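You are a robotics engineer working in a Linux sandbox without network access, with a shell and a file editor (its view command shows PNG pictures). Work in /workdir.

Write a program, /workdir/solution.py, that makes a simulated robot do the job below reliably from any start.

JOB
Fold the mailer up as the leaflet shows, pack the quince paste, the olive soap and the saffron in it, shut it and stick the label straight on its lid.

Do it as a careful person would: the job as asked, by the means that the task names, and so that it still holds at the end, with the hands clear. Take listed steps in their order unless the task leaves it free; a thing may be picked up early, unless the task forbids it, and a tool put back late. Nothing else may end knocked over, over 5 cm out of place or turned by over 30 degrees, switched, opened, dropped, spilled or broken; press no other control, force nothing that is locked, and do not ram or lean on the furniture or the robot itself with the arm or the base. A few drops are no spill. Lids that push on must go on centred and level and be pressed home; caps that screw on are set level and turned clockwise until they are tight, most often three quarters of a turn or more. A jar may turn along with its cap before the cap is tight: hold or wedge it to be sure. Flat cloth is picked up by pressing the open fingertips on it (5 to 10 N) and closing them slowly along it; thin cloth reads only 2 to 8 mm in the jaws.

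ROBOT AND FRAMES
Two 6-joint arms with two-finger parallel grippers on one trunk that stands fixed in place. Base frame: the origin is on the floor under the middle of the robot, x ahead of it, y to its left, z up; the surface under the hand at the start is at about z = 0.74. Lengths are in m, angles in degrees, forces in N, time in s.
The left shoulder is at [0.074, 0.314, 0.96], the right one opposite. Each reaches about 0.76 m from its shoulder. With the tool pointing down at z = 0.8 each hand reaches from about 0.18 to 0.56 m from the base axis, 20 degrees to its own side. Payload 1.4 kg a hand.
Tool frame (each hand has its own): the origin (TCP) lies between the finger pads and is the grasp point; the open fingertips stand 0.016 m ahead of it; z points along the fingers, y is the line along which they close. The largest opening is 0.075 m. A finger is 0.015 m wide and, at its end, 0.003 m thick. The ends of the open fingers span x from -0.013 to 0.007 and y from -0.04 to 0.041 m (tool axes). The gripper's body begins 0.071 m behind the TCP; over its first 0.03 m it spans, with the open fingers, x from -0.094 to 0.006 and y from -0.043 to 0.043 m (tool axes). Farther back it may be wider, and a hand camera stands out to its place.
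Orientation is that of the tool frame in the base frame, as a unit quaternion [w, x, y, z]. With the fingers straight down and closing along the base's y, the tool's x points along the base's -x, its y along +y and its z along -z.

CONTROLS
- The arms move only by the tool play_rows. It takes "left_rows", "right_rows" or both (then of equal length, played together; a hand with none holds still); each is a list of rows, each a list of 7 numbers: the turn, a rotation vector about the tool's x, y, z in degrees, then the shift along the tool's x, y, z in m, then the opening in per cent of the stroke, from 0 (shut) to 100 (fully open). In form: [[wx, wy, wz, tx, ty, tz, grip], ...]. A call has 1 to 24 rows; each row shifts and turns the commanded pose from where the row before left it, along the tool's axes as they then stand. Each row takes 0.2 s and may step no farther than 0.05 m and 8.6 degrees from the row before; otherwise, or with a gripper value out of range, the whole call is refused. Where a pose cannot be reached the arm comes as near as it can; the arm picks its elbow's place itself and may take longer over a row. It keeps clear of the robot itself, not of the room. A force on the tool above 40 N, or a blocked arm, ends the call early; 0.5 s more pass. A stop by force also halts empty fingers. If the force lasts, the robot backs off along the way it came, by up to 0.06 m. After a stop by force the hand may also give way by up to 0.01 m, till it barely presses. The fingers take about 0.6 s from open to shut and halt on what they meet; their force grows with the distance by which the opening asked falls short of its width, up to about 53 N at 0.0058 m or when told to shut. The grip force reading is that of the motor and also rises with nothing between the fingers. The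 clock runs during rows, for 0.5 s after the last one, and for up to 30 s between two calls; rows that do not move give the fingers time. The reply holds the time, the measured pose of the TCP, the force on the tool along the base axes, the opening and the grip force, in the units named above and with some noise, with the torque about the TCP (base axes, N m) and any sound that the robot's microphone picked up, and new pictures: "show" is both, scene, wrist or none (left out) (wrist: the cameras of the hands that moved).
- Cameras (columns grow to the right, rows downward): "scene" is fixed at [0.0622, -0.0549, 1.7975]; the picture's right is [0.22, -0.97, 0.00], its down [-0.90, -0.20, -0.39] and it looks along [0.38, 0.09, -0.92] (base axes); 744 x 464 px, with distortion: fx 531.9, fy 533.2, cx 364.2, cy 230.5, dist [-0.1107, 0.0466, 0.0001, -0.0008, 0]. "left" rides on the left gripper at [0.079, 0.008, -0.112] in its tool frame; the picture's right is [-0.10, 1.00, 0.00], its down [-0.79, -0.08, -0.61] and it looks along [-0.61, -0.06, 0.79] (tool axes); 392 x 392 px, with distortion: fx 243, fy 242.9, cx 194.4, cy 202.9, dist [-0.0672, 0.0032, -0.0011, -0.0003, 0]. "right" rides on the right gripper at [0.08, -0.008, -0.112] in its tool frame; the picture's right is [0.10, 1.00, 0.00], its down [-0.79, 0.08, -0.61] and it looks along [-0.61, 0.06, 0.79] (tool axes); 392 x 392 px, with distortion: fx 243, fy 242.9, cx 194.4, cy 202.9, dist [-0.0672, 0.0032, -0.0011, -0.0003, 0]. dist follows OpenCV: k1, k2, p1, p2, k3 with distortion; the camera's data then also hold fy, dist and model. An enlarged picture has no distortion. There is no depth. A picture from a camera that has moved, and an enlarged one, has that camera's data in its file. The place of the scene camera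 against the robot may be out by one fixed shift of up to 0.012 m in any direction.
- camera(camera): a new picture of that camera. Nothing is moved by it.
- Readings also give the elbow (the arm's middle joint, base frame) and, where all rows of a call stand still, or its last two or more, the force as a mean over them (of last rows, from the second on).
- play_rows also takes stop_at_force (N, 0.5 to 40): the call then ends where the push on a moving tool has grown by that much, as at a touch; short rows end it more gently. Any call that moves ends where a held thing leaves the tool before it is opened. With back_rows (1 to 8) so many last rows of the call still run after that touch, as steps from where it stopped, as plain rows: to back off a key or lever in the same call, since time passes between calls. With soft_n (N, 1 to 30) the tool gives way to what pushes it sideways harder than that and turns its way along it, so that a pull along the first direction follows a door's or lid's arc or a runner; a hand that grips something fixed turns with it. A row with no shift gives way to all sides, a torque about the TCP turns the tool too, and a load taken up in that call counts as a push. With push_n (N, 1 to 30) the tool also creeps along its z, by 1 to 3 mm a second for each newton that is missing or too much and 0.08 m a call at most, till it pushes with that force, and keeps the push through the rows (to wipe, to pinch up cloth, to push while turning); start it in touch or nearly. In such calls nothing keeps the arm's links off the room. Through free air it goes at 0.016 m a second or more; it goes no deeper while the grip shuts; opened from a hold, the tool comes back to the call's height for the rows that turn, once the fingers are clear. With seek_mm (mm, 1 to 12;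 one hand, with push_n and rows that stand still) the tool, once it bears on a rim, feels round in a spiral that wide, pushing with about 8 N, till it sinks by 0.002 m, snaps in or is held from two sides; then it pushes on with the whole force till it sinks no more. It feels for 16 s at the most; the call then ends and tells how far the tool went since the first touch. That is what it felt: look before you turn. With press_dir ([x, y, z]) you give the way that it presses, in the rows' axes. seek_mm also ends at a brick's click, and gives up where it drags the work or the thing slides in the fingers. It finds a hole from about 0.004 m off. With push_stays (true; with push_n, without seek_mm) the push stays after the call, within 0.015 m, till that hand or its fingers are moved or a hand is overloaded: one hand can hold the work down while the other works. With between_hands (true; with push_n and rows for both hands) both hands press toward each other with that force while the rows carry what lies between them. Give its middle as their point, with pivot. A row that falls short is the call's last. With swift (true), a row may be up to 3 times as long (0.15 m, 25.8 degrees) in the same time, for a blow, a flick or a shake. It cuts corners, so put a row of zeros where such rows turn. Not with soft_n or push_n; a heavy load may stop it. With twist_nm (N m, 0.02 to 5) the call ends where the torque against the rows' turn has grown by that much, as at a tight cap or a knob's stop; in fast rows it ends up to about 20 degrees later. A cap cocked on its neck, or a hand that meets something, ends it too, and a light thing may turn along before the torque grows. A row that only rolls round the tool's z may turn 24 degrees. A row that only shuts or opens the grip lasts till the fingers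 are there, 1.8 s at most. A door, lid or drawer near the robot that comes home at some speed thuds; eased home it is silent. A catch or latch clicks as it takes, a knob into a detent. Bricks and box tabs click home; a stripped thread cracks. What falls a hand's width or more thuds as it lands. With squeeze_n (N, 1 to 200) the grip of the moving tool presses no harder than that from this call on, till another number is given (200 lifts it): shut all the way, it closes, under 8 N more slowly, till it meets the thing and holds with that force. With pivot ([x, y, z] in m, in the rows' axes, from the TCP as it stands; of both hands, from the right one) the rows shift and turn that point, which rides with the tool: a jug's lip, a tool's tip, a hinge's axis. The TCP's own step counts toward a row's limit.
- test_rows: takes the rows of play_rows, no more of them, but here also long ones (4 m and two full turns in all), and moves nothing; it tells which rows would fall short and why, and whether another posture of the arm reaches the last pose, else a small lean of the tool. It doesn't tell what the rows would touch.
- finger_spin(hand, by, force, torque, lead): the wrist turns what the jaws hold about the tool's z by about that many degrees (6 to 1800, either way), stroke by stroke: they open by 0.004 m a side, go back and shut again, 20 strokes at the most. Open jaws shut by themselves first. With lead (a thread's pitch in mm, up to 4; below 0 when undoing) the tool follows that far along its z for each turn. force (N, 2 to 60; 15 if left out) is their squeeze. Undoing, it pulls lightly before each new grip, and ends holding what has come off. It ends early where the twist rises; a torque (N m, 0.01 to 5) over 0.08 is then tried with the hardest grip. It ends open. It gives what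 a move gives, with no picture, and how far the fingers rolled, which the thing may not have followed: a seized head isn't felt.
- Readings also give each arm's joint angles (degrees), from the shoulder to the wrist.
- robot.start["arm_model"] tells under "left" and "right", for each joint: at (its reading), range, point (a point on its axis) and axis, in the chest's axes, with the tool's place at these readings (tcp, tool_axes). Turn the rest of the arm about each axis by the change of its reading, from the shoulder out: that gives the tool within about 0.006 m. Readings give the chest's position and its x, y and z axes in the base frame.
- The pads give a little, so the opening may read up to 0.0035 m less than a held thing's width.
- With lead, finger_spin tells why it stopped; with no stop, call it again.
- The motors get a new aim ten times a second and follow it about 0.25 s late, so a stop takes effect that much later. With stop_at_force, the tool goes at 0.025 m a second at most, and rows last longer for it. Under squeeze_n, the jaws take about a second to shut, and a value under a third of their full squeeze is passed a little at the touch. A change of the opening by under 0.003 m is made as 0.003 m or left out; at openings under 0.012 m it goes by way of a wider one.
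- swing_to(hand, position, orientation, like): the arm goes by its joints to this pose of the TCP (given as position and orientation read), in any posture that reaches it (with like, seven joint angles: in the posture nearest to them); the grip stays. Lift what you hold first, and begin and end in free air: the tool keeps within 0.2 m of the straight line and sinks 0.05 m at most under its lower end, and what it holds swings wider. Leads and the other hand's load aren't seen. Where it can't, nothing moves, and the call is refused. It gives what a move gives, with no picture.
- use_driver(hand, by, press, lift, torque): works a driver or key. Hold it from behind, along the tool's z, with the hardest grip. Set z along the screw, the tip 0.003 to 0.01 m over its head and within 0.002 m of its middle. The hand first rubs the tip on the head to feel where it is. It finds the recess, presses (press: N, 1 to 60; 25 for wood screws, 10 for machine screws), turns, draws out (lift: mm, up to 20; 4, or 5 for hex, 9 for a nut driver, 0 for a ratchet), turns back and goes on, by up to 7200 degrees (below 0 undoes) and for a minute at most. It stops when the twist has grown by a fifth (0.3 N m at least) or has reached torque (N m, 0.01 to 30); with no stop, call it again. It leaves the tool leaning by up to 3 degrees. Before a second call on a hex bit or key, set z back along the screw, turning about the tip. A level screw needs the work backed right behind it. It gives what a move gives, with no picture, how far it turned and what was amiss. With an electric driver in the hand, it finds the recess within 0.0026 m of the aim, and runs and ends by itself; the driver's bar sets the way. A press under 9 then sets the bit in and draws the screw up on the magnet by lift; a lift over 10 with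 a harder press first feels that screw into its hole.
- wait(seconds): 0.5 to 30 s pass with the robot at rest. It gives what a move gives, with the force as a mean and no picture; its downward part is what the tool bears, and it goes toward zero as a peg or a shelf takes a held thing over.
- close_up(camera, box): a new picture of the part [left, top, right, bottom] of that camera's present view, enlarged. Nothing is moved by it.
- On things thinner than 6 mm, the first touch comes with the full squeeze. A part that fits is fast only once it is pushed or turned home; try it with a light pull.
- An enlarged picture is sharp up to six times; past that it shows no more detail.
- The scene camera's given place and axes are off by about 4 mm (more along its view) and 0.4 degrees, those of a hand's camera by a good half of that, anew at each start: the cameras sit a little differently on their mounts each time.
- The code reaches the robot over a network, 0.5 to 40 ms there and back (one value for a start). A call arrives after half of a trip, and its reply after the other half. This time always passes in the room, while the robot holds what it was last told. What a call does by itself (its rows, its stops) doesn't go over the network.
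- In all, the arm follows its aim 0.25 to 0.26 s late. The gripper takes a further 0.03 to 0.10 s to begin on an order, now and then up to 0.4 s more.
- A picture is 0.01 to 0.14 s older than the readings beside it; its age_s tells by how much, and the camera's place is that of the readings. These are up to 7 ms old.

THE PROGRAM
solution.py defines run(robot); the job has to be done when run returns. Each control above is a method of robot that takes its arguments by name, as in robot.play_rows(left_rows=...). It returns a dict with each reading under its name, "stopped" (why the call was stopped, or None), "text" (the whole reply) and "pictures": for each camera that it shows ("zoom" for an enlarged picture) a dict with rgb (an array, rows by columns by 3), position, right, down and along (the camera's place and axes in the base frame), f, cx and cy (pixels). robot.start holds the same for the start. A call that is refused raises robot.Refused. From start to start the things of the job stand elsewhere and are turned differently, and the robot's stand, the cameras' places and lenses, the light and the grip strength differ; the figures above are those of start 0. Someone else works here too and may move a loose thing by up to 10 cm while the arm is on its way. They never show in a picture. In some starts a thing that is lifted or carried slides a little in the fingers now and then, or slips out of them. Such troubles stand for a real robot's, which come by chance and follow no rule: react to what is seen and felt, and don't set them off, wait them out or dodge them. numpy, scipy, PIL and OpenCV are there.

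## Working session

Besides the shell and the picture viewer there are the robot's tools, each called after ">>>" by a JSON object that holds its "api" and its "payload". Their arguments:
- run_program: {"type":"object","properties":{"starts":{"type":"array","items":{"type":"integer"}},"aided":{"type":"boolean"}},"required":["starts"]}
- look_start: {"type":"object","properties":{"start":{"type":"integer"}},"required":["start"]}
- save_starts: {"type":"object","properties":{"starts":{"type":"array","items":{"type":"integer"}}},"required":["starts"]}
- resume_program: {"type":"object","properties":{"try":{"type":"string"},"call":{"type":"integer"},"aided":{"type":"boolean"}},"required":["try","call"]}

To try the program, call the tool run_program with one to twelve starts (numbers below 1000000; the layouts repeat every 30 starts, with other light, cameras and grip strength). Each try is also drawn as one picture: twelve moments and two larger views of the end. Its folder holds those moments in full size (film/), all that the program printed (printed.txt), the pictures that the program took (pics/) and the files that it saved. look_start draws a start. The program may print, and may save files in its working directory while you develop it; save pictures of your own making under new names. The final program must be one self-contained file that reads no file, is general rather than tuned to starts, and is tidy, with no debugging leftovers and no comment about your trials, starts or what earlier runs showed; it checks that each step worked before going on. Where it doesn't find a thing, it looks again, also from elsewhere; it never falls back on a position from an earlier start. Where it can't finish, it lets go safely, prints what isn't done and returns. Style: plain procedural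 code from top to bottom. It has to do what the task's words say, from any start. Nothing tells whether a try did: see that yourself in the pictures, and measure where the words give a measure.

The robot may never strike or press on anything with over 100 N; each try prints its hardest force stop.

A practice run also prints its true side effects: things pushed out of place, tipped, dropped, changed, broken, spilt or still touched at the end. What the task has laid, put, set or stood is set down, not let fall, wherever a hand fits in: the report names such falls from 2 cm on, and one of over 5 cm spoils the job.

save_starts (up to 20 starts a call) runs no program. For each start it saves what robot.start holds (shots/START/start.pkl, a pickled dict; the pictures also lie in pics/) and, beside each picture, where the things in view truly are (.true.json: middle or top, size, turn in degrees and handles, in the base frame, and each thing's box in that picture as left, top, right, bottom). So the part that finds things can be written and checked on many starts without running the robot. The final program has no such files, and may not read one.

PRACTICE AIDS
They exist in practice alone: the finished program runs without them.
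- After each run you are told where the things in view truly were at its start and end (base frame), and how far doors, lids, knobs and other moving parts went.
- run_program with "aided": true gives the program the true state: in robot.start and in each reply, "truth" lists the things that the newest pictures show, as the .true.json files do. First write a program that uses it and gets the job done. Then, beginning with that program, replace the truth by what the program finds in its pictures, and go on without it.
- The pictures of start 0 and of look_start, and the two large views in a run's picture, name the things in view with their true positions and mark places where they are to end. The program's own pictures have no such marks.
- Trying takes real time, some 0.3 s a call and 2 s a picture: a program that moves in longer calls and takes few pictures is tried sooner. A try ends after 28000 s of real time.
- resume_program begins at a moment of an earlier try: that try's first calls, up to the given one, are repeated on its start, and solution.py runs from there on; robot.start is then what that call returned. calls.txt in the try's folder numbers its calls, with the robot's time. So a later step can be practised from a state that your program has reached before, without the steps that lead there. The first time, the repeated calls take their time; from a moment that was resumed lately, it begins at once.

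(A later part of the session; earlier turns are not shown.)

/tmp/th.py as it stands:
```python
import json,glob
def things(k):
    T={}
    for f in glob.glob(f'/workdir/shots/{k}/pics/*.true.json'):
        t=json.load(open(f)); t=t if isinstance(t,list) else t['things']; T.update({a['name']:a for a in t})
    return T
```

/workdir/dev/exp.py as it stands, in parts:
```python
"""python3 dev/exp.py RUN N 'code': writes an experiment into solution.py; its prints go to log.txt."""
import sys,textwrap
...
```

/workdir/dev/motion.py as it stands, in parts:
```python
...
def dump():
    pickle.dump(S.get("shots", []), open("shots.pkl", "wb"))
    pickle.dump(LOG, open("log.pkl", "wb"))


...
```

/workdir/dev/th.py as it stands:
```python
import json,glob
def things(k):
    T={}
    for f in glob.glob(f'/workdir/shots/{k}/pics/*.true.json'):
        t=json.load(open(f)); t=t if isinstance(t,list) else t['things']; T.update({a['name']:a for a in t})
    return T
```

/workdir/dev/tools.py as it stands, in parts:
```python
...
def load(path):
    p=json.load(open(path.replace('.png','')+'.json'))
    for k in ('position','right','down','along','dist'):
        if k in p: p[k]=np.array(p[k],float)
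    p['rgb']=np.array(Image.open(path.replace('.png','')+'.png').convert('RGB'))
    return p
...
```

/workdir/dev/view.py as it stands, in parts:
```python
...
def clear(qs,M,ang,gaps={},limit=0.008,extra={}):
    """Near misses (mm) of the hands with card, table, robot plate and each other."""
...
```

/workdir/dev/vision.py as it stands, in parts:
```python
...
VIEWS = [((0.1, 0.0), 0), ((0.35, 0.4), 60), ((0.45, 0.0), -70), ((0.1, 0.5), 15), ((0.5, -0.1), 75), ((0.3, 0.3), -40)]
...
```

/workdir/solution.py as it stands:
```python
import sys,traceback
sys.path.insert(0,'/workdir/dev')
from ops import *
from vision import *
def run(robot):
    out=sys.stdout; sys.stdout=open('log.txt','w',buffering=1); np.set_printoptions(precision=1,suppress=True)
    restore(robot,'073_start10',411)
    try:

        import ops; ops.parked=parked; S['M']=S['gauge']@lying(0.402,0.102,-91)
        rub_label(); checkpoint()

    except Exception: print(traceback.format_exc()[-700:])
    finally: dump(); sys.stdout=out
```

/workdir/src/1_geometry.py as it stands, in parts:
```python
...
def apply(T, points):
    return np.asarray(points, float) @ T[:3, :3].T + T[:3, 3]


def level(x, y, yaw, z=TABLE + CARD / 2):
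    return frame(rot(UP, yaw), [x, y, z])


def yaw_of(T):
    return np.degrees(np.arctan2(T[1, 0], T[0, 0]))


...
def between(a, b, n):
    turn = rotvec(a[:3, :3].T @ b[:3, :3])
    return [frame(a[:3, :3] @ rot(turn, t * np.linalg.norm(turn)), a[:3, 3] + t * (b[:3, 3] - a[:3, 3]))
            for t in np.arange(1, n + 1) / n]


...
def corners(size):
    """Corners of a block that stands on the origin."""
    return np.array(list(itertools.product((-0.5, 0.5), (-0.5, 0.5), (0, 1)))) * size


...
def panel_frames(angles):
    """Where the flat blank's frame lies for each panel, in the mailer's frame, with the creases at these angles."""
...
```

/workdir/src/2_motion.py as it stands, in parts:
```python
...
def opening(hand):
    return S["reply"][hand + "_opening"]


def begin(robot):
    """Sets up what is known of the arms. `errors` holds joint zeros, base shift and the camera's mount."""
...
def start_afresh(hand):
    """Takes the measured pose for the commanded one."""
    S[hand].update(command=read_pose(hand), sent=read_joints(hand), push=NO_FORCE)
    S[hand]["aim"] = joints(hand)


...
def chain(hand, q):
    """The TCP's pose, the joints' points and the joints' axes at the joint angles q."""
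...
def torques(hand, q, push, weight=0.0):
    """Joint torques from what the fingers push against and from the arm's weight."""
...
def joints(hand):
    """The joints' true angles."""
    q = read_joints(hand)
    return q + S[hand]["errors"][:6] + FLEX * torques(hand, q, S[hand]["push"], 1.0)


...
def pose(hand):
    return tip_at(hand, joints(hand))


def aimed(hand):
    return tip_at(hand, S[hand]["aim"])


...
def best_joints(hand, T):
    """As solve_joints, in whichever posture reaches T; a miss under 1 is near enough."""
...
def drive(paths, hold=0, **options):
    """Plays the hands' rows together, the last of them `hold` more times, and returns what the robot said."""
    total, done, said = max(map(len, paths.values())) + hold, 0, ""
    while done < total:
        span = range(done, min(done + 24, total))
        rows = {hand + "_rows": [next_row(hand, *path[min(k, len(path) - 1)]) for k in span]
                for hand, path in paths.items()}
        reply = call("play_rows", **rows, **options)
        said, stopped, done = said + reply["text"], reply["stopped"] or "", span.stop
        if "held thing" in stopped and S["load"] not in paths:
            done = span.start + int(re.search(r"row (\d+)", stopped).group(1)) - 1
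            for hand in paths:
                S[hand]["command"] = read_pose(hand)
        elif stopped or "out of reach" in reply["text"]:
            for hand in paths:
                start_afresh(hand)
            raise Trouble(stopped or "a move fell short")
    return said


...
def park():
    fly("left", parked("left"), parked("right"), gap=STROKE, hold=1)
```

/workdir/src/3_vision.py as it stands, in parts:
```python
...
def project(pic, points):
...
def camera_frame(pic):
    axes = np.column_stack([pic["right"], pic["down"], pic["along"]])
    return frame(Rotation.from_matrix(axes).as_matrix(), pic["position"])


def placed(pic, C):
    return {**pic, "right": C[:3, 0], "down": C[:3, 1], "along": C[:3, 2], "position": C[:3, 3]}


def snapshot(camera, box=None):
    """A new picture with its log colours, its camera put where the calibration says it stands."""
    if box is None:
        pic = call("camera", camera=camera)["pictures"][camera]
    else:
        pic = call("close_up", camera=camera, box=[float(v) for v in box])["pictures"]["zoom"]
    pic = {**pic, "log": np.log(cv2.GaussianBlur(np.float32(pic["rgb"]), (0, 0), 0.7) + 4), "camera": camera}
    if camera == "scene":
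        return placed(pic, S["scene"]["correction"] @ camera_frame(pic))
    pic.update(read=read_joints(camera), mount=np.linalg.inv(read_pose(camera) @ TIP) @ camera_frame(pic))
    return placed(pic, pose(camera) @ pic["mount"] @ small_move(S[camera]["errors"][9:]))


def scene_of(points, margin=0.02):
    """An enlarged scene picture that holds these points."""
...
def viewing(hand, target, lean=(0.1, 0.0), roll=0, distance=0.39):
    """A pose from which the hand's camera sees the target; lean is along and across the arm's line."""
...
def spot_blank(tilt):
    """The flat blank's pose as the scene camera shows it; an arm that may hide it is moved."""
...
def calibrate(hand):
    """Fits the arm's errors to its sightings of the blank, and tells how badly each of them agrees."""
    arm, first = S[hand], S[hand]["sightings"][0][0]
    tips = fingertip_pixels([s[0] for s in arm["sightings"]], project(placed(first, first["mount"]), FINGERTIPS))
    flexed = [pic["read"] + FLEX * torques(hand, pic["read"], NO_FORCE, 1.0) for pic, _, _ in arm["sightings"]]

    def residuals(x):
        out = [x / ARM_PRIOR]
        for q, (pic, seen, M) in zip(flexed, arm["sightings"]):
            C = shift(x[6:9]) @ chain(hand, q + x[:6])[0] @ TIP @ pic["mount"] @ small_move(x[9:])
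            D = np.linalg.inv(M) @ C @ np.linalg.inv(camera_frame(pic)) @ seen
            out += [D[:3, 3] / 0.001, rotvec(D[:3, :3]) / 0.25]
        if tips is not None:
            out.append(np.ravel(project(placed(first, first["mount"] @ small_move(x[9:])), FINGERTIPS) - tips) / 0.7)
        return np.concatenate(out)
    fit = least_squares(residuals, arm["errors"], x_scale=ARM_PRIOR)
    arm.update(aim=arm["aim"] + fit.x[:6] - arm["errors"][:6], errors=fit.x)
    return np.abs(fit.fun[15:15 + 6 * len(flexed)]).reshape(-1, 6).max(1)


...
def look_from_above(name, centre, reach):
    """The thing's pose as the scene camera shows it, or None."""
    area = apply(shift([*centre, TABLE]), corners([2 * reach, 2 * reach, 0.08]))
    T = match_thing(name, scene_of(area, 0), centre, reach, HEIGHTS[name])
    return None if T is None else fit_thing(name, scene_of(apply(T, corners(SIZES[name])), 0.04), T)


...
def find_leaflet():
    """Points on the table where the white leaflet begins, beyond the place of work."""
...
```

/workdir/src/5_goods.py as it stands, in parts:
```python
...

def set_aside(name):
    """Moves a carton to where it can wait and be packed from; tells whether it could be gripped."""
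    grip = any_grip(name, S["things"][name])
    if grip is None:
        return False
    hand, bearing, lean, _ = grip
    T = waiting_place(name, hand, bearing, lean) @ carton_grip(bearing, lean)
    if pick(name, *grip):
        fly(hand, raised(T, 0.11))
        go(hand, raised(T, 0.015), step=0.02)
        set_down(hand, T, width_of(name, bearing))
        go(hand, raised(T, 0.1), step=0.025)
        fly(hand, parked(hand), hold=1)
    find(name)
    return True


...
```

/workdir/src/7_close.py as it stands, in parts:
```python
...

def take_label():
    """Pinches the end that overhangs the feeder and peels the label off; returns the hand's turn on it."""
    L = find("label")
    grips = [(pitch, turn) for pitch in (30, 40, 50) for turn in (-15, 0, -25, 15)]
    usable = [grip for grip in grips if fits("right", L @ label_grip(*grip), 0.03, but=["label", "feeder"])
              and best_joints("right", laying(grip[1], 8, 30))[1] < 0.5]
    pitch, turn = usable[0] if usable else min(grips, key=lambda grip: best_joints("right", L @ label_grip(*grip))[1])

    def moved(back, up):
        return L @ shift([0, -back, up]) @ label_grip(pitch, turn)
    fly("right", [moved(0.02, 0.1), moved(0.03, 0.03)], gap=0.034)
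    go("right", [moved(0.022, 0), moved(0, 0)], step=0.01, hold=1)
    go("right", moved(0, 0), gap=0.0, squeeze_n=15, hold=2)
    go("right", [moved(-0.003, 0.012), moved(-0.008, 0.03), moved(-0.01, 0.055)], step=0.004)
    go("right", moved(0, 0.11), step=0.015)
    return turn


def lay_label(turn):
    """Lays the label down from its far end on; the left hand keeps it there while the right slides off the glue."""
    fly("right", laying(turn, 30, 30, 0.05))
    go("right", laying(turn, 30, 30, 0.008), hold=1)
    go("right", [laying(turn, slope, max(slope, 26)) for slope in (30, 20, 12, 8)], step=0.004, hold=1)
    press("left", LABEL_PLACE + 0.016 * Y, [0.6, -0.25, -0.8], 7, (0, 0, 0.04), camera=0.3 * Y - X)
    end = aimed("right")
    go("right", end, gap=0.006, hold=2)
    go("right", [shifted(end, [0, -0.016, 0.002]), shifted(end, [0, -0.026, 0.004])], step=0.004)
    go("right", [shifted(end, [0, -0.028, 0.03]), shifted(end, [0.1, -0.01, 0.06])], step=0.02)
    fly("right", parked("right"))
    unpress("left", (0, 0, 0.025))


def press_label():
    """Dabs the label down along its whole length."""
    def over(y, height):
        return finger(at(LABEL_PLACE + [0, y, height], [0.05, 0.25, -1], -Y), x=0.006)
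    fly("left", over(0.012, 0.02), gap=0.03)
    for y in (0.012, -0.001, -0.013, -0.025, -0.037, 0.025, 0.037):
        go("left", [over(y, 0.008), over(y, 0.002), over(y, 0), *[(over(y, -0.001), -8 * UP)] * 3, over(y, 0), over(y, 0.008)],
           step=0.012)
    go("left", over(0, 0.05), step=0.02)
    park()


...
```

```bash
cd /workdir; sed -n 1,175p dev/motion.py; cat dev/view.py | head -120
```

```text
from model import *
import pickle, os, re

TIP = frame(np.eye(3), [0.0, 0.0, 0.016])
SINK = np.array([0.0, 0.0, -0.0015])
LAG = np.array([0.25, 1.0, 0.55, 0.6, 0.5, 0.45])
STIFF = np.radians([80.0, 80.0, 80.0, 10.0, 10.0, 10.0])
FLEX = np.array([0.05, 0.05, 0.06, 0.45, 0.9, 0.5])
SAG = np.array([0.0, 0.14, 0.08, 0.0, 0.0, 0.0])


def begin(robot):
    S["robot"], S["reply"] = robot, robot.start
    arm_setup(robot.start)
    S["cmd"] = {h: read_pose(robot.start, h) for h in HANDS}
    S["errors"] = {"scene": np.eye(4), "left": np.zeros(15), "right": np.zeros(15)}
    S["push"] = {h: np.zeros(3) for h in HANDS}
    S["contact"] = {h: np.zeros(3) for h in HANDS}
    S["aim"] = {h: joints(h) for h in HANDS}
    S["way"] = {h: np.zeros(6) for h in HANDS}
    S["sent"] = {h: read_joints(h) for h in HANDS}
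    S["grip"] = {h: 100.0 for h in HANDS}
    S["scene"] = {k: v for k, v in robot.start["pictures"]["scene"].items()}
    S["n"] = 0


def checkpoint():
    if S.get("dry"):
        return
    pickle.dump({k: v for k, v in S.items() if k not in ("robot", "shots")}, open(f"S{S['n']}.pkl", "wb"))
    print("checkpoint", S["n"])


def restore(robot, run, n):
    S.update(pickle.load(open(f"/workdir/runs/{run}/S{n}.pkl", "rb")))
    S["robot"] = robot


LOG = []


def call(name, **kw):
    if S.get("dry"):
        return {**S["reply"], "pictures": {"zoom": None, "left": None, "right": None}}
    r = getattr(S["robot"], name)(**kw)
    S["n"] += 1
    if "left_position" in r:
        S["reply"] = r
    if r.get("stopped"):
        print("call", S["n"], "stopped:", r["stopped"])
    if "truth" in r:
        S["truth"] = r["truth"]
    if "left_position" in r:
        LOG.append(dict(n=S["n"], q={h: joints(h) for h in HANDS}, aim=dict(S["aim"]), gap={h: r[h + "_opening"] for h in HANDS}, truth=S.get("truth"), M=S.get("M"), gauge=S.get("gauge")))
    for k in r:
        if k == "text":
            for line in r[k].splitlines():
                if any(w in line.lower() for w in ("sound", "heard", "click", "thud", "crack", "microph")): print("call", S["n"], "HEARD", line[:120]); S["clicks"] = S.get("clicks", 0) + line.count("click")
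    return r


def read_joints(hand):
    return np.array(S["reply"][hand + "_joint angles"])[JOINTS]


def torques(hand, q, push=np.zeros(3), weight=0.0):
    """Joint torques from the arm's weight and from what the fingertips push against."""
    T, points, axes = chain(hand, q)
    masses = np.array([0, 1.3, 1.0, 0.4, 0.4, 0.7])
    centres = np.array([points[0], points[1:3].mean(0), points[2:4].mean(0), points[3], points[4], apply(T, [-0.03, 0, -0.1])])
    moments = np.cumsum((masses[:, None] * centres)[::-1], 0)[::-1] - np.cumsum(masses[::-1])[::-1, None] * points
    return (axes * (np.cross(moments, -9.8 * weight * UP) - np.cross(apply(T @ TIP, S["contact"][hand]) - points, push))).sum(1)


def joints(hand):
    q = read_joints(hand)
    return q + S["errors"][hand][:6] + FLEX * torques(hand, q, S["push"][hand], 1.0)


def tip_at(hand, q):
    return frame(np.eye(3), S["errors"][hand][6:9] + SINK) @ chain(hand, q)[0] @ TIP


def pose(hand):
    return tip_at(hand, joints(hand))


def aimed(hand):
    return tip_at(hand, S["aim"][hand])


def tip_joints(hand, T, like):
    return solve_joints(hand, frame(np.eye(3), -S["errors"][hand][6:9] - SINK) @ T @ np.linalg.inv(TIP), like, 60)


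def between(a, b, n):
    w = Rotation.from_matrix(a[:3, :3].T @ b[:3, :3]).as_rotvec()
    return [frame(a[:3, :3] @ Rotation.from_rotvec(w * t).as_matrix(), a[:3, 3] + t * (b[:3, 3] - a[:3, 3]))
            for t in np.arange(1, n + 1) / n]


def steps_between(a, b, step, turn):
    return int(np.ceil(max(np.linalg.norm(b[:3, 3] - a[:3, 3]) / step, np.linalg.norm(rotvec(a[:3, :3].T @ b[:3, :3])) / turn, 1e-6)))


def by_joints(hand, q1, step=0.03, turn=6.5):
    q0, n = S["aim"][hand], 1
    while True:
        path = [q0 + (q1 - q0) * t for t in np.arange(n + 1) / n]
        poses = [tip_at(hand, q) for q in path]
        if all(steps_between(a, b, step, turn) == 1 for a, b in zip(poses, poses[1:])):
            return path[1:]
        n += 1


def best_joints(h, T):
    out = []
    for roll in (0, -80, 80):
        out.append(tip_joints(h, T, np.array([30, 40, 85, 30, 90, roll])))
        if out[-1][1] < 1e-3:
            break
    return min(out, key=lambda o: o[1])


SHORT = {"front wall": "front", "back wall": "back", "lid": "lid", "tuck flap": "tuck"}
for s_, n_ in (("L", "left"), ("R", "right")):
    for a_, b_ in (("front ear", "fear"), ("back ear", "bear"), ("lid wing", "wing"), ("outer wall", "outer"), ("wall top", "top"), ("inner wall", "inner")):
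        SHORT[n_ + " " + a_] = b_ + s_


def true_state():
    ang, M = {}, None
    for t in S.get("truth", []):
        if "now" in t and t["name"][7:] in SHORT:
            ang[SHORT[t["name"][7:]]] = t["now"]
        if t["name"] == "mailer":
            M = t
    return M, ang


def report(tag, *hands):
    if S.get("dry"):
        return print("--", tag)
    r = S["reply"]
    s = f"{S['n']} {tag}"
    for h in hands:
        T, A = pose(h), aimed(h)
        Mi = np.linalg.inv(S.get("M", np.eye(4)))
        s += f" |{h[0]} p{np.round(apply(Mi, T[:3, 3]) * 1000).astype(int).tolist()} e{np.round(Mi[:3, :3] @ (T[:3, 3] - A[:3, 3]) * 1000).astype(int).tolist()} F{np.round(Mi[:3, :3] @ r[h + '_ft_force']).astype(int).tolist()}"
    M, ang = true_state()
    if M: s += f" |M {[round(v * 1000) for v in M['centre']]} {M['yaw']:.0f} t{M['tilt']}"
    print(s, " ".join(f"{k}:{v:.0f}" for k, v in sorted(ang.items()) if abs(v) > 1.5))


def look(camera):
    return call("camera", camera=camera)["pictures"][camera]


def zoom(centre, size):
    pic = S["scene"]
    u, v = project(pic, centre)
    h = size / 2 * pic["f"] / ((np.asarray(centre) - pic["position"]) @ pic["along"])
    return call("close_up", camera="scene", box=[float(x) for x in (max(u - 1.6 * h, 0), max(v - h, 0), min(u + 1.6 * h, 744), min(v + h, 464))])["pictures"]["zoom"]


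def at(p, point, side):
    """Tip pose in the mailer's frame (z = 0 is the card's mid-plane)."""
    return S["M"] @ frame(tool_axes(point, side), p)


def sync():
    m, _ = true_state()
    if m: S["M"] = S["gauge"] @ frame(rot(UP, m["yaw"]), [m["centre"][0], m["centre"][1], 0.7415])
    S.setdefault("ang", {}).update(_)

"""Offline clearance check and drawing of planned poses."""
from motion import *
from scipy.spatial import ConvexHull, cKDTree
import pickle
from PIL import Image

def _box(x0,x1,y0,y1,z0,z1): return np.array([(x,y,z) for x in (x0,x1) for y in (y0,y1) for z in (z0,z1)])
def _cyl(a,b,r,n=10):
    a,b=np.array(a,float),np.array(b,float); d=unit(b-a); u=unit(np.cross(d,[0.3,0.5,0.81])); v=np.cross(d,u)
    return np.array([p+r*(np.cos(t)*u+np.sin(t)*v) for p in (a,b) for t in np.arange(n)*2*np.pi/n])
def hand_parts(gap):
    out={}
    for s in (1,-1):
        lv=lambda z,x0,t,t0=0:[(x,s*(gap/2+y),z) for x in (x0,0.006) for y in (t0,t)]
        out[f'tip{s}']=np.array(lv(0,-0.008,0.003)+lv(-0.03,-0.028,0.007))
        out[f'fin{s}']=np.array(lv(-0.03,-0.028,0.007)+lv(-0.055,-0.052,0.017,0.002))
        out[f'root{s}']=np.array(lv(-0.055,-0.052,0.017,0.002)+lv(-0.073,-0.092,0.024,0.004)+lv(-0.087,-0.092,0.024,0.004))
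    out['body']=_box(-0.094,0.006,-0.043,0.043,-0.108,-0.083)
    out['motor']=_cyl((-0.044,0,-0.108),(-0.044,0,-0.16),0.032)
    out['stick']=_cyl((-0.01,0,-0.14),(0.08,0,-0.14),0.009)
    out['cam']=_box(0.066,0.104,-0.022,0.022,-0.152,-0.116)
    return out
def arm_parts(hand,q,gap=0):
    T,p,a=chain(hand,q); T=T@TIP
    out={k:apply(T,v) for k,v in hand_parts(gap).items()}
    if S.get('load',{}).get(hand) is not None: out['load']=apply(T,S['load'][hand])
    z=T[:3,2]; c=apply(T,[-0.044,0,-0.1823]); u=unit(p[4]-c)
    out['yoke']=np.vstack([_cyl(c-0.03*u,c+0.04*u,0.025),_cyl(c+0.015*z,c+0.035*z,0.031)])
    out['wrist']=np.vstack([_cyl(p[3]-0.04*a[3],p[3]+0.04*a[3],0.031),_cyl(p[4],p[4]+0.025*u,0.029)])
    out['nose']=_cyl(p[4],p[4]+0.06*u,0.030)
    out['fore']=_cyl(p[2],p[3],0.036); out['upper']=_cyl(p[1],p[2],0.04)
    return out
def surface(v,step=0.006):
    h=ConvexHull(v); pts=[]
    for t in v[h.simplices]:
        n=int(max(np.linalg.norm(t-np.roll(t,1,0),axis=1))/step)+1
        i,j=np.triu_indices(n+1); a,b=i/n,(n-j)/n
        pts.append(t[0]+np.outer(a,t[1]-t[0])+np.outer(b,t[2]-t[0]))
    return np.vstack(pts)
def card_pts(M,ang,step=0.004):
    F=panel_frames(M,ang); out={}
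    for k,p in PANELS.items():
        poly=np.array(p[3],np.float32); lo,hi=poly.min(0),poly.max(0)
        g=[(x,y,0) for x in np.linspace(lo[0],hi[0],int((hi[0]-lo[0])/step)+2) for y in np.linspace(lo[1],hi[1],int((hi[1]-lo[1])/step)+2) if cv2.pointPolygonTest(poly,(x,y),True)>=-5e-4]
        out[k]=g
    return {k:apply(F[k],g) for k,g in out.items()}
_flat=None
def cards(M,ang):
    global _flat
    if _flat is None: _flat=card_pts(np.eye(4),{})
    F=panel_frames(M,ang)
    return {k:apply(F[k],g) for k,g in _flat.items()}
def sdist(v,pts):
    e=ConvexHull(v).equations
    return (pts@e[:,:3].T+e[:,3]).max(1).min()
def clear(qs,M,ang,gaps={},limit=0.008,extra={}):
    """Near misses (mm) of the hands with card, table, robot plate and each other."""
    C=cards(M,ang); out=[]; parts={h:arm_parts(h,q,gaps.get(h,0)) for h,q in qs.items()}
    for h,P in parts.items():
        for n,v in P.items():
            if n[:3]!='tip' and v[:,2].min()-TABLE<limit and n[:3] not in('fin','roo'): out.append((h[0],n,'table',v[:,2].min()-TABLE))
            for k,g in {**C,**extra}.items():
                if np.linalg.norm(g.mean(0)-v.mean(0))>0.45: continue
                d=sdist(v,g)-0.0015
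                if d<(0.015 if k=='feeder' else limit if n[:3] not in('tip','fin') else -0.002): out.append((h[0],n,k,d))
            if n!='upper':
                s=surface(v,0.02); d=np.maximum(s[:,0]-0.157,np.abs(s[:,2]-0.87)-0.025).min()
                if d<0.02: out.append((h[0],n,'plate',d))
    if len(parts)==2:
        best=(1,)
        for n,v in parts['left'].items():
            for m,w in parts['right'].items():
                if np.linalg.norm(w.mean(0)-v.mean(0))<0.3:
                    d=sdist(v,surface(w,0.012))
                    if d<best[0]: best=(d,n,m)
        if best[0]<0.035: out.append(('ARMS',best[1],best[2],best[0]))
    return ' '.join(f'{a}.{b}/{c}:{d*1000:.0f}' for a,b,c,d in out)
def draw(qs,M,ang,gaps={},size=420,span=0.62,views=((0,90),(0,0),(90,0),(35,35))):
    F=panel_frames(M,ang); Mi=np.linalg.inv(M); faces=[]
    for k,p in PANELS.items(): faces.append((apply(Mi@F[k],[(*x,0) for x in p[3]]),(200,160,110)))
    for h,q in qs.items():
        for n,v in arm_parts(h,q,gaps.get(h,0)).items():
            if n=='upper': continue
            v=apply(Mi,v)
            for t in v[ConvexHull(v).simplices]: faces.append((t,(90,120,230) if h=='left' else (230,90,90)))
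    ims=[]
    for az,el in views:
        R=rot([1,0,0],el-90)@rot(UP,-az); im=np.full((size,size,3),255,np.uint8)
        for f,c in sorted(faces,key=lambda f:(f[0]@R.T)[:,2].mean()):
            g=(f-[0,0.02,0.08])@R.T; n=np.cross(g[1]-g[0],g[2]-g[0]); sh=0.55+0.45*abs(unit(n+1e-12)@unit([0.3,0.4,0.86]))
            px=np.round(np.c_[g[:,0],-g[:,1]]/span*size+size/2).astype(np.int32)
            cv2.fillPoly(im,[px],tuple(int(x*sh) for x in c))
            if c[0]==200: cv2.polylines(im,[px],True,(0,0,0))
        ims.append(im)
    return np.hstack(ims)
def offline(x=0.42,y=0.10,yaw=-90):
    st=pickle.load(open('/workdir/shots/28/start.pkl','rb')); arm_setup(st)
    S['M']=frame(rot(UP,yaw),[x,y,0.7415])
def Q(h,T):
    q,m=best_joints(h,T)
    if m>1e-3 or q[2]<22: print('  !! unreachable',h,round(m,3),q.round())
    return q
```

```bash
cd /workdir; mkdir -p dev2; cat > dev2/build.py <<'E'
"""python3 dev2/build.py            -> the plain program in solution.py (and dev2/prog.py)
python3 dev2/build.py 'code' [RUN N] -> program + hooks; code runs in place of run()'s body (steps(a,b) runs steps)."""
import sys,glob,textwrap
src='\n\n'.join(open(f).read().strip('\n')+'\n' for f in sorted(glob.glob('/workdir/src/[0-9]*.py')))
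open('/workdir/dev2/prog.py','w').write(src)
if len(sys.argv)>1:
    if sys.argv[1]=='-': sys.exit()
    src+='\n\n'+open('/workdir/dev2/hooks.py').read()+f'\nRESUME={tuple(sys.argv[2:4])!r}\n\ndef experiment():\n'+textwrap.indent(sys.argv[1],'    ')+'\n'
open('/workdir/solution.py','w').write(src)
E
cat > dev2/hooks.py <<'E'
# ================= development hooks
import sys as _sys, pickle as _pk, traceback as _tb, time as _time, functools as _ft
D = dict(n=0, truth={}, gauge=np.eye(4), log=[], shots=[], cheat=False, depth=0, fresh=[])
_NAMES = {"front wall": "front", "back wall": "back", "lid": "lid", "tuck flap": "tuck"}
for _s in HANDS:
    for _a, _b in (("front ear", "front ear"), ("back ear", "back ear"), ("lid wing", "wing"), ("outer wall", "outer"), ("wall top", "top"), ("inner wall", "inner")):
        _NAMES[f"{_s} {_a}"] = f"{_s} {_b}"
def _short(k): return ''.join(w[0] for w in k.split()).upper() if ' ' in k else k[:2]
def say(*a): print(*a, file=D['out'])
def true_angles(): return {_NAMES[k[7:]]: t["now"] for k, t in D["truth"].items() if "now" in t and k[7:] in _NAMES}
def true_pose(name="mailer"):
    t = D["truth"].get(name)
    if t is None: return None
    z = TABLE + CARD / 2 if name == "mailer" else t["centre"][2] - t["size"][2] / 2
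    return D["gauge"] @ level(*t["centre"][:2], t["yaw"], z)
def fmt(T): return 'None' if T is None else f"({T[0,3]*1000:.0f},{T[1,3]*1000:.0f},{yaw_of(T):.1f})"
def off(A, B):
    if A is None or B is None: return '-'
    E = np.linalg.inv(B) @ A
    return f"[{E[0,3]*1000:.1f},{E[1,3]*1000:.1f},{yaw_of(E):.1f}]"
def state():
    M = true_pose()
    return f"M{fmt(M)} t{D['truth'].get('mailer',{}).get('tilt')} mine{off(S['M'], M)} " + ' '.join(f"{_short(k)}{v:.0f}" for k, v in sorted(true_angles().items()) if abs(v) > 1.5)
_call = call
def call(name, **kw):
    r = _call(name, **kw)
    D["n"] += 1
    if "truth" in r:
        D["truth"].update({t["name"]: t for t in r["truth"]}); D["fresh"] = [t["name"] for t in r["truth"]]
    stack = [f.name for f in _tb.extract_stack() if f.filename == __file__ and f.name not in ('call', 'drive', 'go', 'fly', 'wrapper', 'run', 'experiment', 'steps', '<lambda>')]
    line = next((f.lineno for f in _tb.extract_stack()[::-1] if f.name == stack[-1]), 0) if stack else 0
    if "left_position" in r:
        Mi = np.linalg.inv(S["M"]); s = f"{D['n']} {r.get('time_s', 0):.0f}s {stack[-1] if stack else ''}:{line}"
        for h in HANDS:
            if h + "_rows" in kw:
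                T, A = pose(h), aimed(h)
                s += f" |{h[0]} p{np.round(apply(Mi, T[:3, 3]) * 1000).astype(int).tolist()} e{np.round(Mi[:3, :3] @ (T[:3, 3] - A[:3, 3]) * 1000).astype(int).tolist()} F{np.round(Mi[:3, :3] @ r[h + '_ft_force']).astype(int).tolist()} g{r[h + '_opening'] * 1000:.0f}"
        s = s.replace(', ', ',')
        if "truth" in r: s += ' |' + state()
        heard = [l for l in r["text"].splitlines() if "heard" in l.lower()]
        if r.get("stopped") or "out of reach" in r["text"] or heard:
            note = f"  !! {D['n']} {stack[-1] if stack else ''}:{line} {r.get('stopped') or ''} {' '.join(heard)} " + ' '.join(l for l in r['text'].splitlines() if 'out of reach' in l)[:200]
            s += '\n' + note
            if "held thing" not in note: say(note[:260])
        print(s, file=D['calls'])
        D["log"].append(dict(n=D["n"], fn=stack, line=line, q={h: joints(h) for h in HANDS}, aim={h: S[h]["aim"] for h in HANDS}, gap={h: r[h + "_opening"] for h in HANDS},
                             F={h: r[h + "_ft_force"] for h in HANDS}, errors={h: S[h]["errors"] for h in HANDS}, M=S["M"], true=true_pose(), angles=true_angles(), mine=dict(S["angles"])))
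    return r
_snapshot = snapshot
def snapshot(camera, box=None):
    pic = _snapshot(camera, box)
    stack = [f.name for f in _tb.extract_stack() if f.filename == __file__ and f.name not in ('wrapper', 'run', 'experiment', 'steps', '<lambda>', 'snapshot')]
    D["shots"].append(dict(n=D["n"], fn=stack, pic={k: (cv2.imencode('.png', v)[1] if k == 'rgb' else v) for k, v in pic.items() if k != 'log'}, truth=dict(D["truth"]), fresh=D["fresh"], gauge=D["gauge"],
                           M=S["M"], angles=dict(S["angles"]), q={h: joints(h) for h in HANDS}, tip={h: pose(h) for h in HANDS}, gap={h: opening(h) for h in HANDS}, held=S["held"], ask=D.get("ask"),
                           things=dict(S["things"])))
    return pic
def checkpoint():
    _pk.dump(({k: v for k, v in S.items() if k != "robot" and k not in HANDS}, {h: {**S[h], "sightings": S[h]["sightings"] if not S["angles"] else []} for h in HANDS},
              {k: D[k] for k in ("n", "truth", "gauge")}), open(f"S{D['n']}.pkl", "wb"))
def _wrap(name, save):
    f = globals()[name]
    @_ft.wraps(f)
    def wrapper(*a, **kw):
        if save and not __import__('os').path.exists(f"S{D['n']}.pkl"): checkpoint()
        n0, t0 = D["n"], S["reply"].get("time_s", 0)
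        args = ','.join(fmt(x) if isinstance(x, np.ndarray) and x.shape == (4, 4) else str(x) for x in a if not callable(x))
        D["depth"] += 1
        try:
            r = f(*a, **kw)
        except Trouble as e:
            say(f"{'.' * D['depth']}{name}({args}) @{n0}-{D['n']} TROUBLE {e} {state()}"); raise
        finally:
            D["depth"] -= 1
        extra = state()
        if name == "find": extra = f"{fmt(r)} off{off(r, true_pose(a[0]))}"
        if name in ("pick", "set_aside", "stow"):
            t = D["truth"].get(a[0]); extra = f"{r} " + (f"{fmt(true_pose(a[0]))} in box{off(true_pose(a[0]), true_pose())} z{t['centre'][2]} t{t['tilt']}" if t else '')
        if name in ("take_label", "lay_label", "press_label"):
            t = D["truth"].get("label"); extra += f" label{off(true_pose('label'), true_pose())} z{t['foot_top_z']} t{t['tilt']}" if t else ''
        if name == "sight": extra = f"{len(S[a[0]]['sightings'])} views miss{np.round(calibrate(a[0]), 1)} err{np.round(S[a[0]]['errors'][:6], 1)} {np.round(S[a[0]]['errors'][6:9] * 1000)}"; args = a[0]
        say(f"{'.' * (D['depth'] + 1)}{name}({args}) @{n0}-{D['n']} {S['reply'].get('time_s', 0):.0f}s {extra}")
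        return r
    globals()[name] = wrapper
_find_blank = find_blank
def find_blank():
    r = _find_blank()
    if "mailer" in D["truth"] and not D.get("gauged"):
        D["gauge"] = np.eye(4); D["gauge"] = S["M"] @ np.linalg.inv(true_pose()); D["gauged"] = True
    return r
_see = see
def see(creases={}, **kw):
    D["ask"] = dict(creases)
    if not D["cheat"]:
        r = _see(creases, **kw)
        ta = true_angles()
        say('.' * (D['depth'] + 1) + f"see @{D['n']} {off(S['M'], true_pose())} " + ' '.join(f"{_short(k)}{S['angles'][k]:.0f}/{ta.get(k, np.nan):.0f}" for k in creases))
        return r
    F = panel_frames({**S["angles"], **creases})
    pts = np.vstack([apply(S["M"] @ F[k], np.c_[p[3], np.zeros(len(p[3]))]) for k, p in PANELS.items()])
    scene_of(pts, 0.03)
    for h in HANDS:
        if not (S["held"] and S["held"][0] == h): snapshot(h)
    for k in creases:
        if not any(_NAMES.get(t[7:]) == k for t in D["fresh"]):
            scene_of(apply(S["M"] @ F[k], np.c_[PANELS[k][3], np.zeros(len(PANELS[k][3]))]), 0.0)
    S["M"] = true_pose(); S["M"] = level(*S["M"][:2, 3], yaw_of(S["M"]))
    ta = true_angles()
    S["angles"].update({k: ta.get(k, v) for k, v in creases.items()})
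for _n in ("sight find set_aside pick drag break_crease raise_back crease_back push_front_wall pinch carry hand_over push_ear stand_back_wall_up roll_side latch_side "
           "stow pack push_wing bend_tuck take_over_tuck lower_lid take_label lay_label press_label").split():
    if _n in globals(): _wrap(_n, _n not in ("find", "sight", "pick"))
def steps(a=0, b=99, cheat=None):
    if cheat is not None: D["cheat"] = cheat
    for k, (step, name) in list(enumerate(STEPS))[a:b]:
        checkpoint(); say(f"== {k} {step.__name__} @{D['n']} {S['reply'].get('time_s', 0):.0f}s real {_time.time() - D['t0']:.0f}s cpu {_time.process_time():.0f}s")
        step()
def run(robot):
    D.update(out=open("log.txt", "w", buffering=1), calls=open("calls_log.txt", "w", buffering=1), t0=_time.time(), n=0, log=[], shots=[], truth={}, gauge=np.eye(4), gauged=False)
    np.set_printoptions(precision=1, suppress=True)
    begin(robot)
    if RESUME:
        s, arms, d = _pk.load(open(f"/workdir/runs/{RESUME[0]}/S{RESUME[1]}.pkl", "rb"))
        S.update(s); S.update(arms); D.update(d, gauged=True)
    try:
        experiment()
    except Trouble as e:
        say("TROUBLE", e, [f"{f.name}:{f.lineno}" for f in _tb.extract_tb(e.__traceback__) if f.name not in ('wrapper', 'run', 'experiment', 'steps', 'require')])
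        try:
            scene_of(apply(S["M"], corners([0.4, 0.4, 0.2])), 0); [snapshot(h) for h in HANDS]
        except Exception: pass
    except Exception:
        say(_tb.format_exc()[-900:])
    finally:
        checkpoint(); say(f"== end @{D['n']} {S['reply'].get('time_s', 0):.0f}s real {_time.time() - D['t0']:.0f}s cpu {_time.process_time():.0f}s", state())
        _pk.dump(D["log"], open("log.pkl", "wb")); _pk.dump(D["shots"], open("shots.pkl", "wb"))
E
python3 dev2/build.py - && cat > dev2/fake.py <<'E'
"""A robot without physics or pictures, to try the planning."""
import sys,types,pickle,json,glob,time,traceback; sys.path[:0]=['/workdir/dev2','/workdir/dev']
import prog as P
from prog import *
from th import things
W={}
def fake_call(name,**kw):
    r=dict(S['reply']); r.update(text='heard: click',stopped=None)
    if name=='play_rows':
        W['t']+=0.2*len(kw.get('left_rows') or kw['right_rows'])+0.5; W['calls']+=1
        for h in HANDS:
            if h+'_rows' in kw:
                q=S[h]['aim']; q=q-S[h]['errors'][:6]-FLEX*torques(h,q,S[h]['push'],1.0); a=np.zeros(7); a[JOINTS]=q; r[h+'_joint angles']=a
                T=chain(h,q)[0]; x,y,z,w=Rotation.from_matrix(T[:3,:3]).as_quat(); r[h+'_position']=T[:3,3]; r[h+'_orientation']=[w,x,y,z]
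                r[h+'_opening']=S[h]['gap']+(0.004 if kw.get('squeeze_n')==7 else 0)
    if name=='wait': W['t']+=kw['seconds']
    S['reply']=r; return r
P.call=fake_call
def true(name):
    t=W['things'][name]; return level(*t['centre'][:2],t['yaw'],TABLE+CARD/2 if name=='mailer' else P.HEIGHTS[name])
def setup(k,errors=0):
    st=pickle.load(open(f'/workdir/shots/{k}/start.pkl','rb'))
    begin(types.SimpleNamespace(start=st,Refused=KeyError)); W.update(t=0,calls=0,things=things(k),k=k)
    W['at']={n:true(n) for n in ('mailer','label',*CARTONS) if n in W['things']}
    S['M']=W['at']['mailer']
    rng=np.random.default_rng(k)
    for h in HANDS: S[h]['errors'][:6]=errors*rng.uniform(-1,1,6); start_afresh(h)
def find(name):
    S['things'][name]=W['at'][name]
    if name=='label': S['things']['feeder']=W['at'][name]@FEEDER
    return W['at'][name]
P.find=find; P.snapshot=lambda *a:None; P.fit_thing=lambda name,pic,T,least=0:T
def see(creases={},**kw): S['angles'].update(creases)
P.see=see; P.find_blank=lambda:True; P.find_leaflet=lambda:np.array([[0.75,0.1,TABLE]])
_wp=P.waiting_place
def wp(name,*a):
    C=_wp(name,*a); W['at'][name]=C; W.setdefault('moves',[]).append((name,a,C[:2,3].round(2).tolist())); return C
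P.waiting_place=wp
_drag=P.drag
def drag(goal):
    _drag(goal); W['drags']=W.get('drags',0)+1; M=between(S['M'],goal,10)[7]; S['M']=level(*M[:2,3],yaw_of(M))
P.drag=drag
def sight(hand,views):
    W.setdefault('views',[]).append(sum(best_joints(hand,viewing(hand,apply(S['M'],0.03*Y),l,r))[1]<1 for l,r in views))
P.sight=sight
if __name__=='__main__':
    a,b=int(sys.argv[2]),int(sys.argv[3])
    for k in eval(sys.argv[1]):
        W.clear(); t0=time.time()
        try:
            setup(k,float(sys.argv[4]) if sys.argv[4:] else 0)
            park(); [sight(h,VIEWS[:3]) for h in HANDS]; out=''
            for step,_ in STEPS[a:b]:
                step(); out+=f" {W['t']:.0f}"
        except Exception as e:
            out+=f" {e!r} "+str([f"{f.name}:{f.lineno}" for f in traceback.extract_tb(e.__traceback__)][1:])
        print(k,out,'calls',W['calls'],'views',W.get('views'),'drags',W.get('drags'),W.get('moves'),f"cpu {time.time()-t0:.0f}",flush=True)
E
python3 dev2/fake.py "[10]" 1 12
```

```text
10  4 36 73 122 150 241 320 415 483 531 596 calls 249 views [np.int64(3), np.int64(3), np.int64(3), np.int64(3)] drags 2 None cpu 5
```

```bash
cd /workdir; sed -i "s/W.setdefault('views',\[\]).append(sum(/W.setdefault('views',[]).append(int(sum(/; s/for l,r in views))$/for l,r in views)))/" dev2/fake.py; (python3 dev2/fake.py "range(15)" 1 12 3.5 > /tmp/a.txt & python3 dev2/fake.py "range(15,30)" 1 12 3.5 > /tmp/b.txt; wait); cat /tmp/a.txt /tmp/b.txt | cut -c1-420
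```

```text
0  20 52 89 139 166 255 334 445 512 561 625 calls 268 views [3, 3, 3, 3] drags 2 [('olive soap', ('left', 180, 35), [0.38, 0.49]), ('saffron', ('right', 0, 35), [0.38, -0.21])] cpu 5
1  35 82 119 168 196 287 366 459 527 575 640 calls 274 views [3, 3, 3, 3] drags 3 [('olive soap', ('left', 180, 20), [0.4, 0.49]), ('quince paste', ('left', 0, 20), [0.5, 0.49])] cpu 6
2  57 103 140 189 217 308 386 478 545 594 659 calls 284 views [3, 3, 3, 3] drags 3 [('olive soap', ('left', 180, 20), [0.38, 0.49]), ('quince paste', ('left', 0, 35), [0.48, 0.49]), ('saffron', ('right', 270, 20), [0.38, -0.21])] cpu 6
3  22 70 107 156 184 272 351 445 513 561 626 calls 263 views [3, 3, 3, 3] drags 3 [('quince paste', ('left', 180, 35), [0.54, 0.49])] cpu 6
4  4 51 88 138 165 254 332 461 529 577 642 calls 273 views [3, 3, 3, 3] drags 3 [('olive soap', ('left', 180, 45), [0.38, 0.49]), ('saffron', ('right', 0, 20), [0.38, -0.21])] cpu 6
5  38 86 123 172 200 291 370 461 529 577 641 calls 274 views [3, 3, 3, 3] drags 3 [('olive soap', ('left', 0, 20), [0.38, 0.49]), ('quince paste', ('left', 0, 20), [0.48, 0.49])] cpu 5
6  19 66 104 153 181 269 348 441 508 557 623 calls 264 views [3, 3, 3, 3] drags 3 [('quince paste', ('left', 0, 20), [0.38, 0.49])] cpu 5
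7  18 97 133 183 211 301 380 490 557 606 670 calls 284 views [3, 3, 3, 3] drags 5 [('quince paste', ('left', 0, 5), [0.38, 0.49]), ('olive soap', ('left', 270, 20), [0.48, 0.49])] cpu 6
8  38 115 152 201 229 320 399 507 575 624 689 calls 294 views [3, 3, 3, 3] drags 5 [('olive soap', ('left', 0, 20), [0.38, 0.49]), ('quince paste', ('left', 180, 20), [0.48, 0.49]), ('saffron', ('right', 270, 20), [0.38, -0.21])] cpu 6
9  42 91 128 178 206 294 373 464 532 581 645 calls 273 views [3, 3, 3, 3] drags 3 [('olive soap', ('left', 0, 20), [0.38, 0.49]), ('quince paste', ('left', 0, 20), [0.48, 0.49])] cpu 5
10  4 36 73 122 150 241 319 415 483 531 596 calls 249 views [3, 3, 3, 3] drags 2 None cpu 5
11  39 103 140 189 217 307 386 477 544 593 657 calls 279 views [3, 3, 3, 3] drags 4 [('olive soap', ('left', 0, 20), [0.38, 0.49]), ('quince paste', ('left', 0, 20), [0.48, 0.49])] cpu 6
12  39 102 139 189 216 307 386 481 549 598 662 calls 279 views [3, 3, 3, 3] drags 4 [('olive soap', ('left', 270, 55), [0.38, 0.49]), ('quince paste', ('left', 0, 20), [0.48, 0.49])] cpu 6
13  22 86 123 172 200 289 368 459 527 575 641 calls 268 views [3, 3, 3, 3] drags 4 [('olive soap', ('left', 0, 20), [0.5, 0.49])] cpu 6
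14  39 118 155 205 232 323 402 493 561 609 675 calls 284 views [3, 3, 3, 3] drags 5 [('olive soap', ('left', 0, 20), [0.38, 0.49]), ('quince paste', ('left', 180, 20), [0.48, 0.49])] cpu 6
15  37 68 105 155 182 273 351 444 512 561 625 calls 269 views [3, 3, 3, 3] drags 2 [('olive soap', ('left', 90, 20), [0.38, 0.49]), ('quince paste', ('left', 180, 20), [0.48, 0.49])] cpu 5
16  38 85 122 172 200 288 366 460 528 576 641 calls 273 views [3, 3, 3, 3] drags 3 [('olive soap', ('left', 180, 20), [0.44, 0.49]), ('saffron', ('right', 0, 35), [0.38, -0.36])] cpu 6
17  56 103 140 190 218 306 384 477 544 593 659 calls 283 views [3, 3, 3, 3] drags 3 [('olive soap', ('left', 0, 20), [0.38, 0.49]), ('quince paste', ('left', 0, 20), [0.48, 0.49]), ('saffron', ('right', 0, 35), [0.38, -0.21])] cpu 7
18  37 99 136 186 213 304 382 498 566 614 680 calls 289 views [3, 3, 3, 3] drags 4 [('olive soap', ('left', 90, 20), [0.38, 0.49]), ('quince paste', ('left', 0, 20), [0.48, 0.49]), ('saffron', ('right', 180, 20), [0.38, -0.21])] cpu 6
19  60 123 160 209 237 327 406 498 566 615 680 calls 289 views [3, 3, 3, 3] drags 4 [('olive soap', ('left', 0, 45), [0.38, 0.49]), ('quince paste', ('left', 180, 20), [0.48, 0.49]), ('saffron', ('right', 270, 55), [0.38, -0.21])] cpu 8
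20  22 70 107 156 184 274 353 444 511 560 624 calls 264 views [3, 3, 3, 3] drags 3 [('olive soap', ('left', 180, 35), [0.38, 0.49])] cpu 5
21  44 106 142 192 219 310 389 481 549 597 663 calls 279 views [3, 3, 3, 3] drags 4 [('olive soap', ('left', 0, 20), [0.38, 0.49]), ('quince paste', ('left', 0, 20), [0.48, 0.49])] cpu 6
22  38 118 155 204 232 322 401 494 562 610 675 calls 285 views [3, 3, 3, 3] drags 5 [('quince paste', ('left', 0, 20), [0.38, 0.49]), ('saffron', ('right', 180, 20), [0.38, -0.21])] cpu 6
23  20 67 104 153 181 272 350 443 511 560 624 calls 264 views [3, 3, 3, 3] drags 3 [('olive soap', ('left', 180, 20), [0.46, 0.49])] cpu 5
24  42 103 140 190 217 306 385 477 545 593 657 calls 278 views [3, 3, 3, 3] drags 4 [('olive soap', ('left', 0, 20), [0.38, 0.49]), ('quince paste', ('left', 0, 20), [0.48, 0.49])] cpu 6
25  Trouble("the quince paste can't be gripped") ['clear_table:943', 'require:30'] calls 11 views [3, 3] drags None [('olive soap', ('left', 0, 20), [0.38, 0.49])] cpu 0
26  42 90 127 176 204 292 371 481 549 598 662 calls 283 views [3, 3, 3, 3] drags 3 [('olive soap', ('left', 180, 45), [0.38, 0.49]), ('quince paste', ('left', 0, 20), [0.48, 0.49]), ('saffron', ('right', 90, 45), [0.38, -0.21])] cpu 6
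27  22 53 90 139 167 257 336 434 502 551 614 calls 259 views [3, 3, 3, 3] drags 2 [('saffron', ('right', 180, 20), [0.38, -0.26])] cpu 5
28  39 86 123 172 200 288 367 460 528 576 641 calls 273 views [3, 3, 3, 3] drags 3 [('olive soap', ('left', 180, 20), [0.38, 0.49]), ('quince paste', ('left', 180, 20), [0.48, 0.49])] cpu 6
29  57 106 143 192 220 308 387 479 547 595 660 calls 283 views [3, 3, 3, 3] drags 3 [('olive soap', ('left', 0, 20), [0.38, 0.49]), ('quince paste', ('left', 0, 20), [0.48, 0.49]), ('saffron', ('right', 0, 20), [0.38, -0.21])] cpu 6
```

```bash
cd /workdir; cat > dev2/tv.py <<'E'
import sys,pickle,types,time; sys.path[:0]=['/workdir/dev2','/workdir/dev']
import prog as P
from prog import *
from th import things
def off(A,B,sym=360):
    if A is None: return 'NONE'
    E=np.linalg.inv(B)@A; return f"[{E[0,3]*1000:.0f},{E[1,3]*1000:.0f},{(yaw_of(E)+sym/2)%sym-sym/2:.0f}]"
for k in eval(sys.argv[1]):
    st=pickle.load(open(f'/workdir/shots/{k}/start.pkl','rb')); begin(types.SimpleNamespace(start=st)); T=things(k); t0=time.time()
    def snapshot(camera,box=None):
        p=st['pictures']['scene']; f=744/(box[2]-box[0]); 
        q={k:v for k,v in p.items() if k not in('dist','fy')}; q.update(f=p['f']*f,cx=(p['cx']-box[0])*f,cy=(p['cy']-box[1])*f)
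        u,v=np.meshgrid(np.arange(744),np.arange(464)); d=p['along']+((u-q['cx'])/q['f'])[...,None]*np.array(p['right'])+((v-q['cy'])/q['f'])[...,None]*np.array(p['down'])
        px=np.float32(project(p,p['position']+d)); q['rgb']=cv2.remap(p['rgb'],px[...,0],px[...,1],cv2.INTER_CUBIC)
        q['log']=np.log(cv2.GaussianBlur(np.float32(q['rgb']),(0,0),0.7)+4)
        return placed(q,S['scene']['correction']@camera_frame(q))
    P.snapshot=snapshot; P.fly=lambda *a,**k:None
    def true(n): t=T[n]; return level(*t['centre'][:2],t['yaw'],TABLE+CARD/2 if n=='mailer' else HEIGHTS[n])
    G=np.eye(4)
    try:
        seen=spot_blank(0.01); S['M']=level(*seen[:2,3],yaw_of(seen)); S['scene']['correction']=S['M']@np.linalg.inv(seen); G=S['M']@np.linalg.inv(true('mailer')); s=off(S['M'],true('mailer'))
    except Trouble as e: s='NONE'
    print(k,s,*[f"{n[:3]}{off(look_from_above(n,(0.47,0.08),0.56),G@true(n),360 if n=='label' else 180)}" for n in ('label',*CARTONS) if n in T],len(find_leaflet()),f'{time.time()-t0:.0f}s',flush=True)
E
export OMP_NUM_THREADS=1; (python3 dev2/tv.py "range(15)" > /tmp/a.txt 2>&1 & python3 dev2/tv.py "range(15,30)" > /tmp/b.txt 2>&1; wait); cat /tmp/a.txt /tmp/b.txt; python3 -c "
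import sys; sys.path.insert(0,'dev')
from th import things
T=things(25); print([(n,T[n]['centre'],T[n]['yaw']) for n in ('mailer','quince paste','olive soap')])"
```

```text
0 [-6,1,-0] lab[-2,-0,0] oli[-3,-1,-1] qui[2,0,0] saf[2,2,1] 353 1s
1 [-6,-16,0] lab[0,-3,-0] oliNONE quiNONE saf[-2,3,-1] 402 1s
2 [6,-7,1] lab[-3,-4,-1] oliNONE quiNONE safNONE 397 1s
3 [-11,-8,1] lab[-1,-2,-0] oli[-0,-3,2] qui[-3,1,1] saf[0,3,-1] 50 1s
4 [-5,6,1] lab[1,-4,-0] oli[-5,2,3] qui[-5,-5,4] saf[-4,0,-0] 255 1s
5 [-0,-3,0] lab[0,-2,0] oliNONE quiNONE saf[2,-0,1] 209 1s
6 [7,-8,-0] lab[-1,1,0] oli[2,1,0] quiNONE safNONE 577 1s
7 [-2,5,-1] lab[-2,3,0] oliNONE quiNONE safNONE 744 1s
8 [-1,-6,-0] lab[-2,3,0] oliNONE quiNONE saf[1,-4,-1] 317 1s
9 [5,1,1] lab[-0,-3,0] oliNONE qui[-3,-2,0] safNONE 562 1s
10 [12,-5,-0] lab[-1,3,1] oli[2,0,2] qui[-1,1,-0] saf[-1,3,1] 106 1s
11 [-4,-4,0] lab[1,-1,1] oliNONE qui[-1,-2,-0] safNONE 274 1s
12 [-3,-14,1] lab[1,-3,-1] oli[-3,0,-0] quiNONE saf[-0,-4,-0] 58 1s
13 [7,2,1] lab[0,-1,0] oliNONE quiNONE saf[-2,-2,-1] 488 1s
14 [10,12,-0] lab[1,2,-1] oli[0,1,4] quiNONE saf[-1,-1,2] 180 1s
15 [3,-6,-0] lab[-0,-0,0] oli[1,-2,1] qui[-1,1,-1] saf[1,-1,2] 660 1s
16 [-1,-8,0] lab[-3,-3,-1] oli[-1,3,-3] qui[6,2,-0] saf[-1,-1,-3] 227 1s
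17 [-2,9,0] lab[-2,1,-1] oli[1,0,-6] quiNONE saf[1,2,1] 0 1s
18 [11,-4,1] lab[-2,-3,-0] oli[-0,3,-1] quiNONE safNONE 516 1s
19 [-0,-3,0] lab[-1,-0,1] oli[0,0,1] qui[3,4,-1] saf[-0,-0,1] 0 1s
20 [-7,7,0] lab[1,-1,-0] oli[-3,0,1] qui[2,-0,0] saf[1,0,0] 39 1s
21 [2,-3,1] lab[-1,-4,-1] oli[2,2,-1] qui[3,1,-1] saf[1,3,-1] 303 1s
22 NONE lab[5,11,0] oli[-9,-1,-0] quiNONE saf[-6,11,-1] 0 2s
23 NONE lab[10,1,-1] oli[3,5,0] qui[-1,8,-1] safNONE 541 2s
24 [4,1,0] lab[-0,-2,-1] oliNONE quiNONE safNONE 198 1s
25 [-3,-2,-0] lab[-2,-0,-1] oliNONE quiNONE saf[0,2,-1] 617 1s
26 [-6,6,-0] lab[-2,-2,-0] oli[1,-2,3] quiNONE saf[-1,0,2] 60 1s
27 [-4,-8,1] lab[1,-1,-1] oliNONE qui[-2,-2,-0] saf[-1,0,0] 626 1s
28 [0,-21,0] lab[-0,-0,0] oli[-6,2,-1] quiNONE saf[-1,-1,-0] 217 1s
29 NONE lab[0,2,0] oliNONE quiNONE safNONE 334 3s
[('mailer', [0.35, 0.046, 0.741], -58.0), ('quince paste', [0.22, 0.32, 0.749], -96.0), ('olive soap', [0.446, 0.321, 0.749], 20.0)]
```

```bash
cd /workdir; python3 dev2/build.py 'steps(0,3,cheat=True)'
```

```text
(no output)
```

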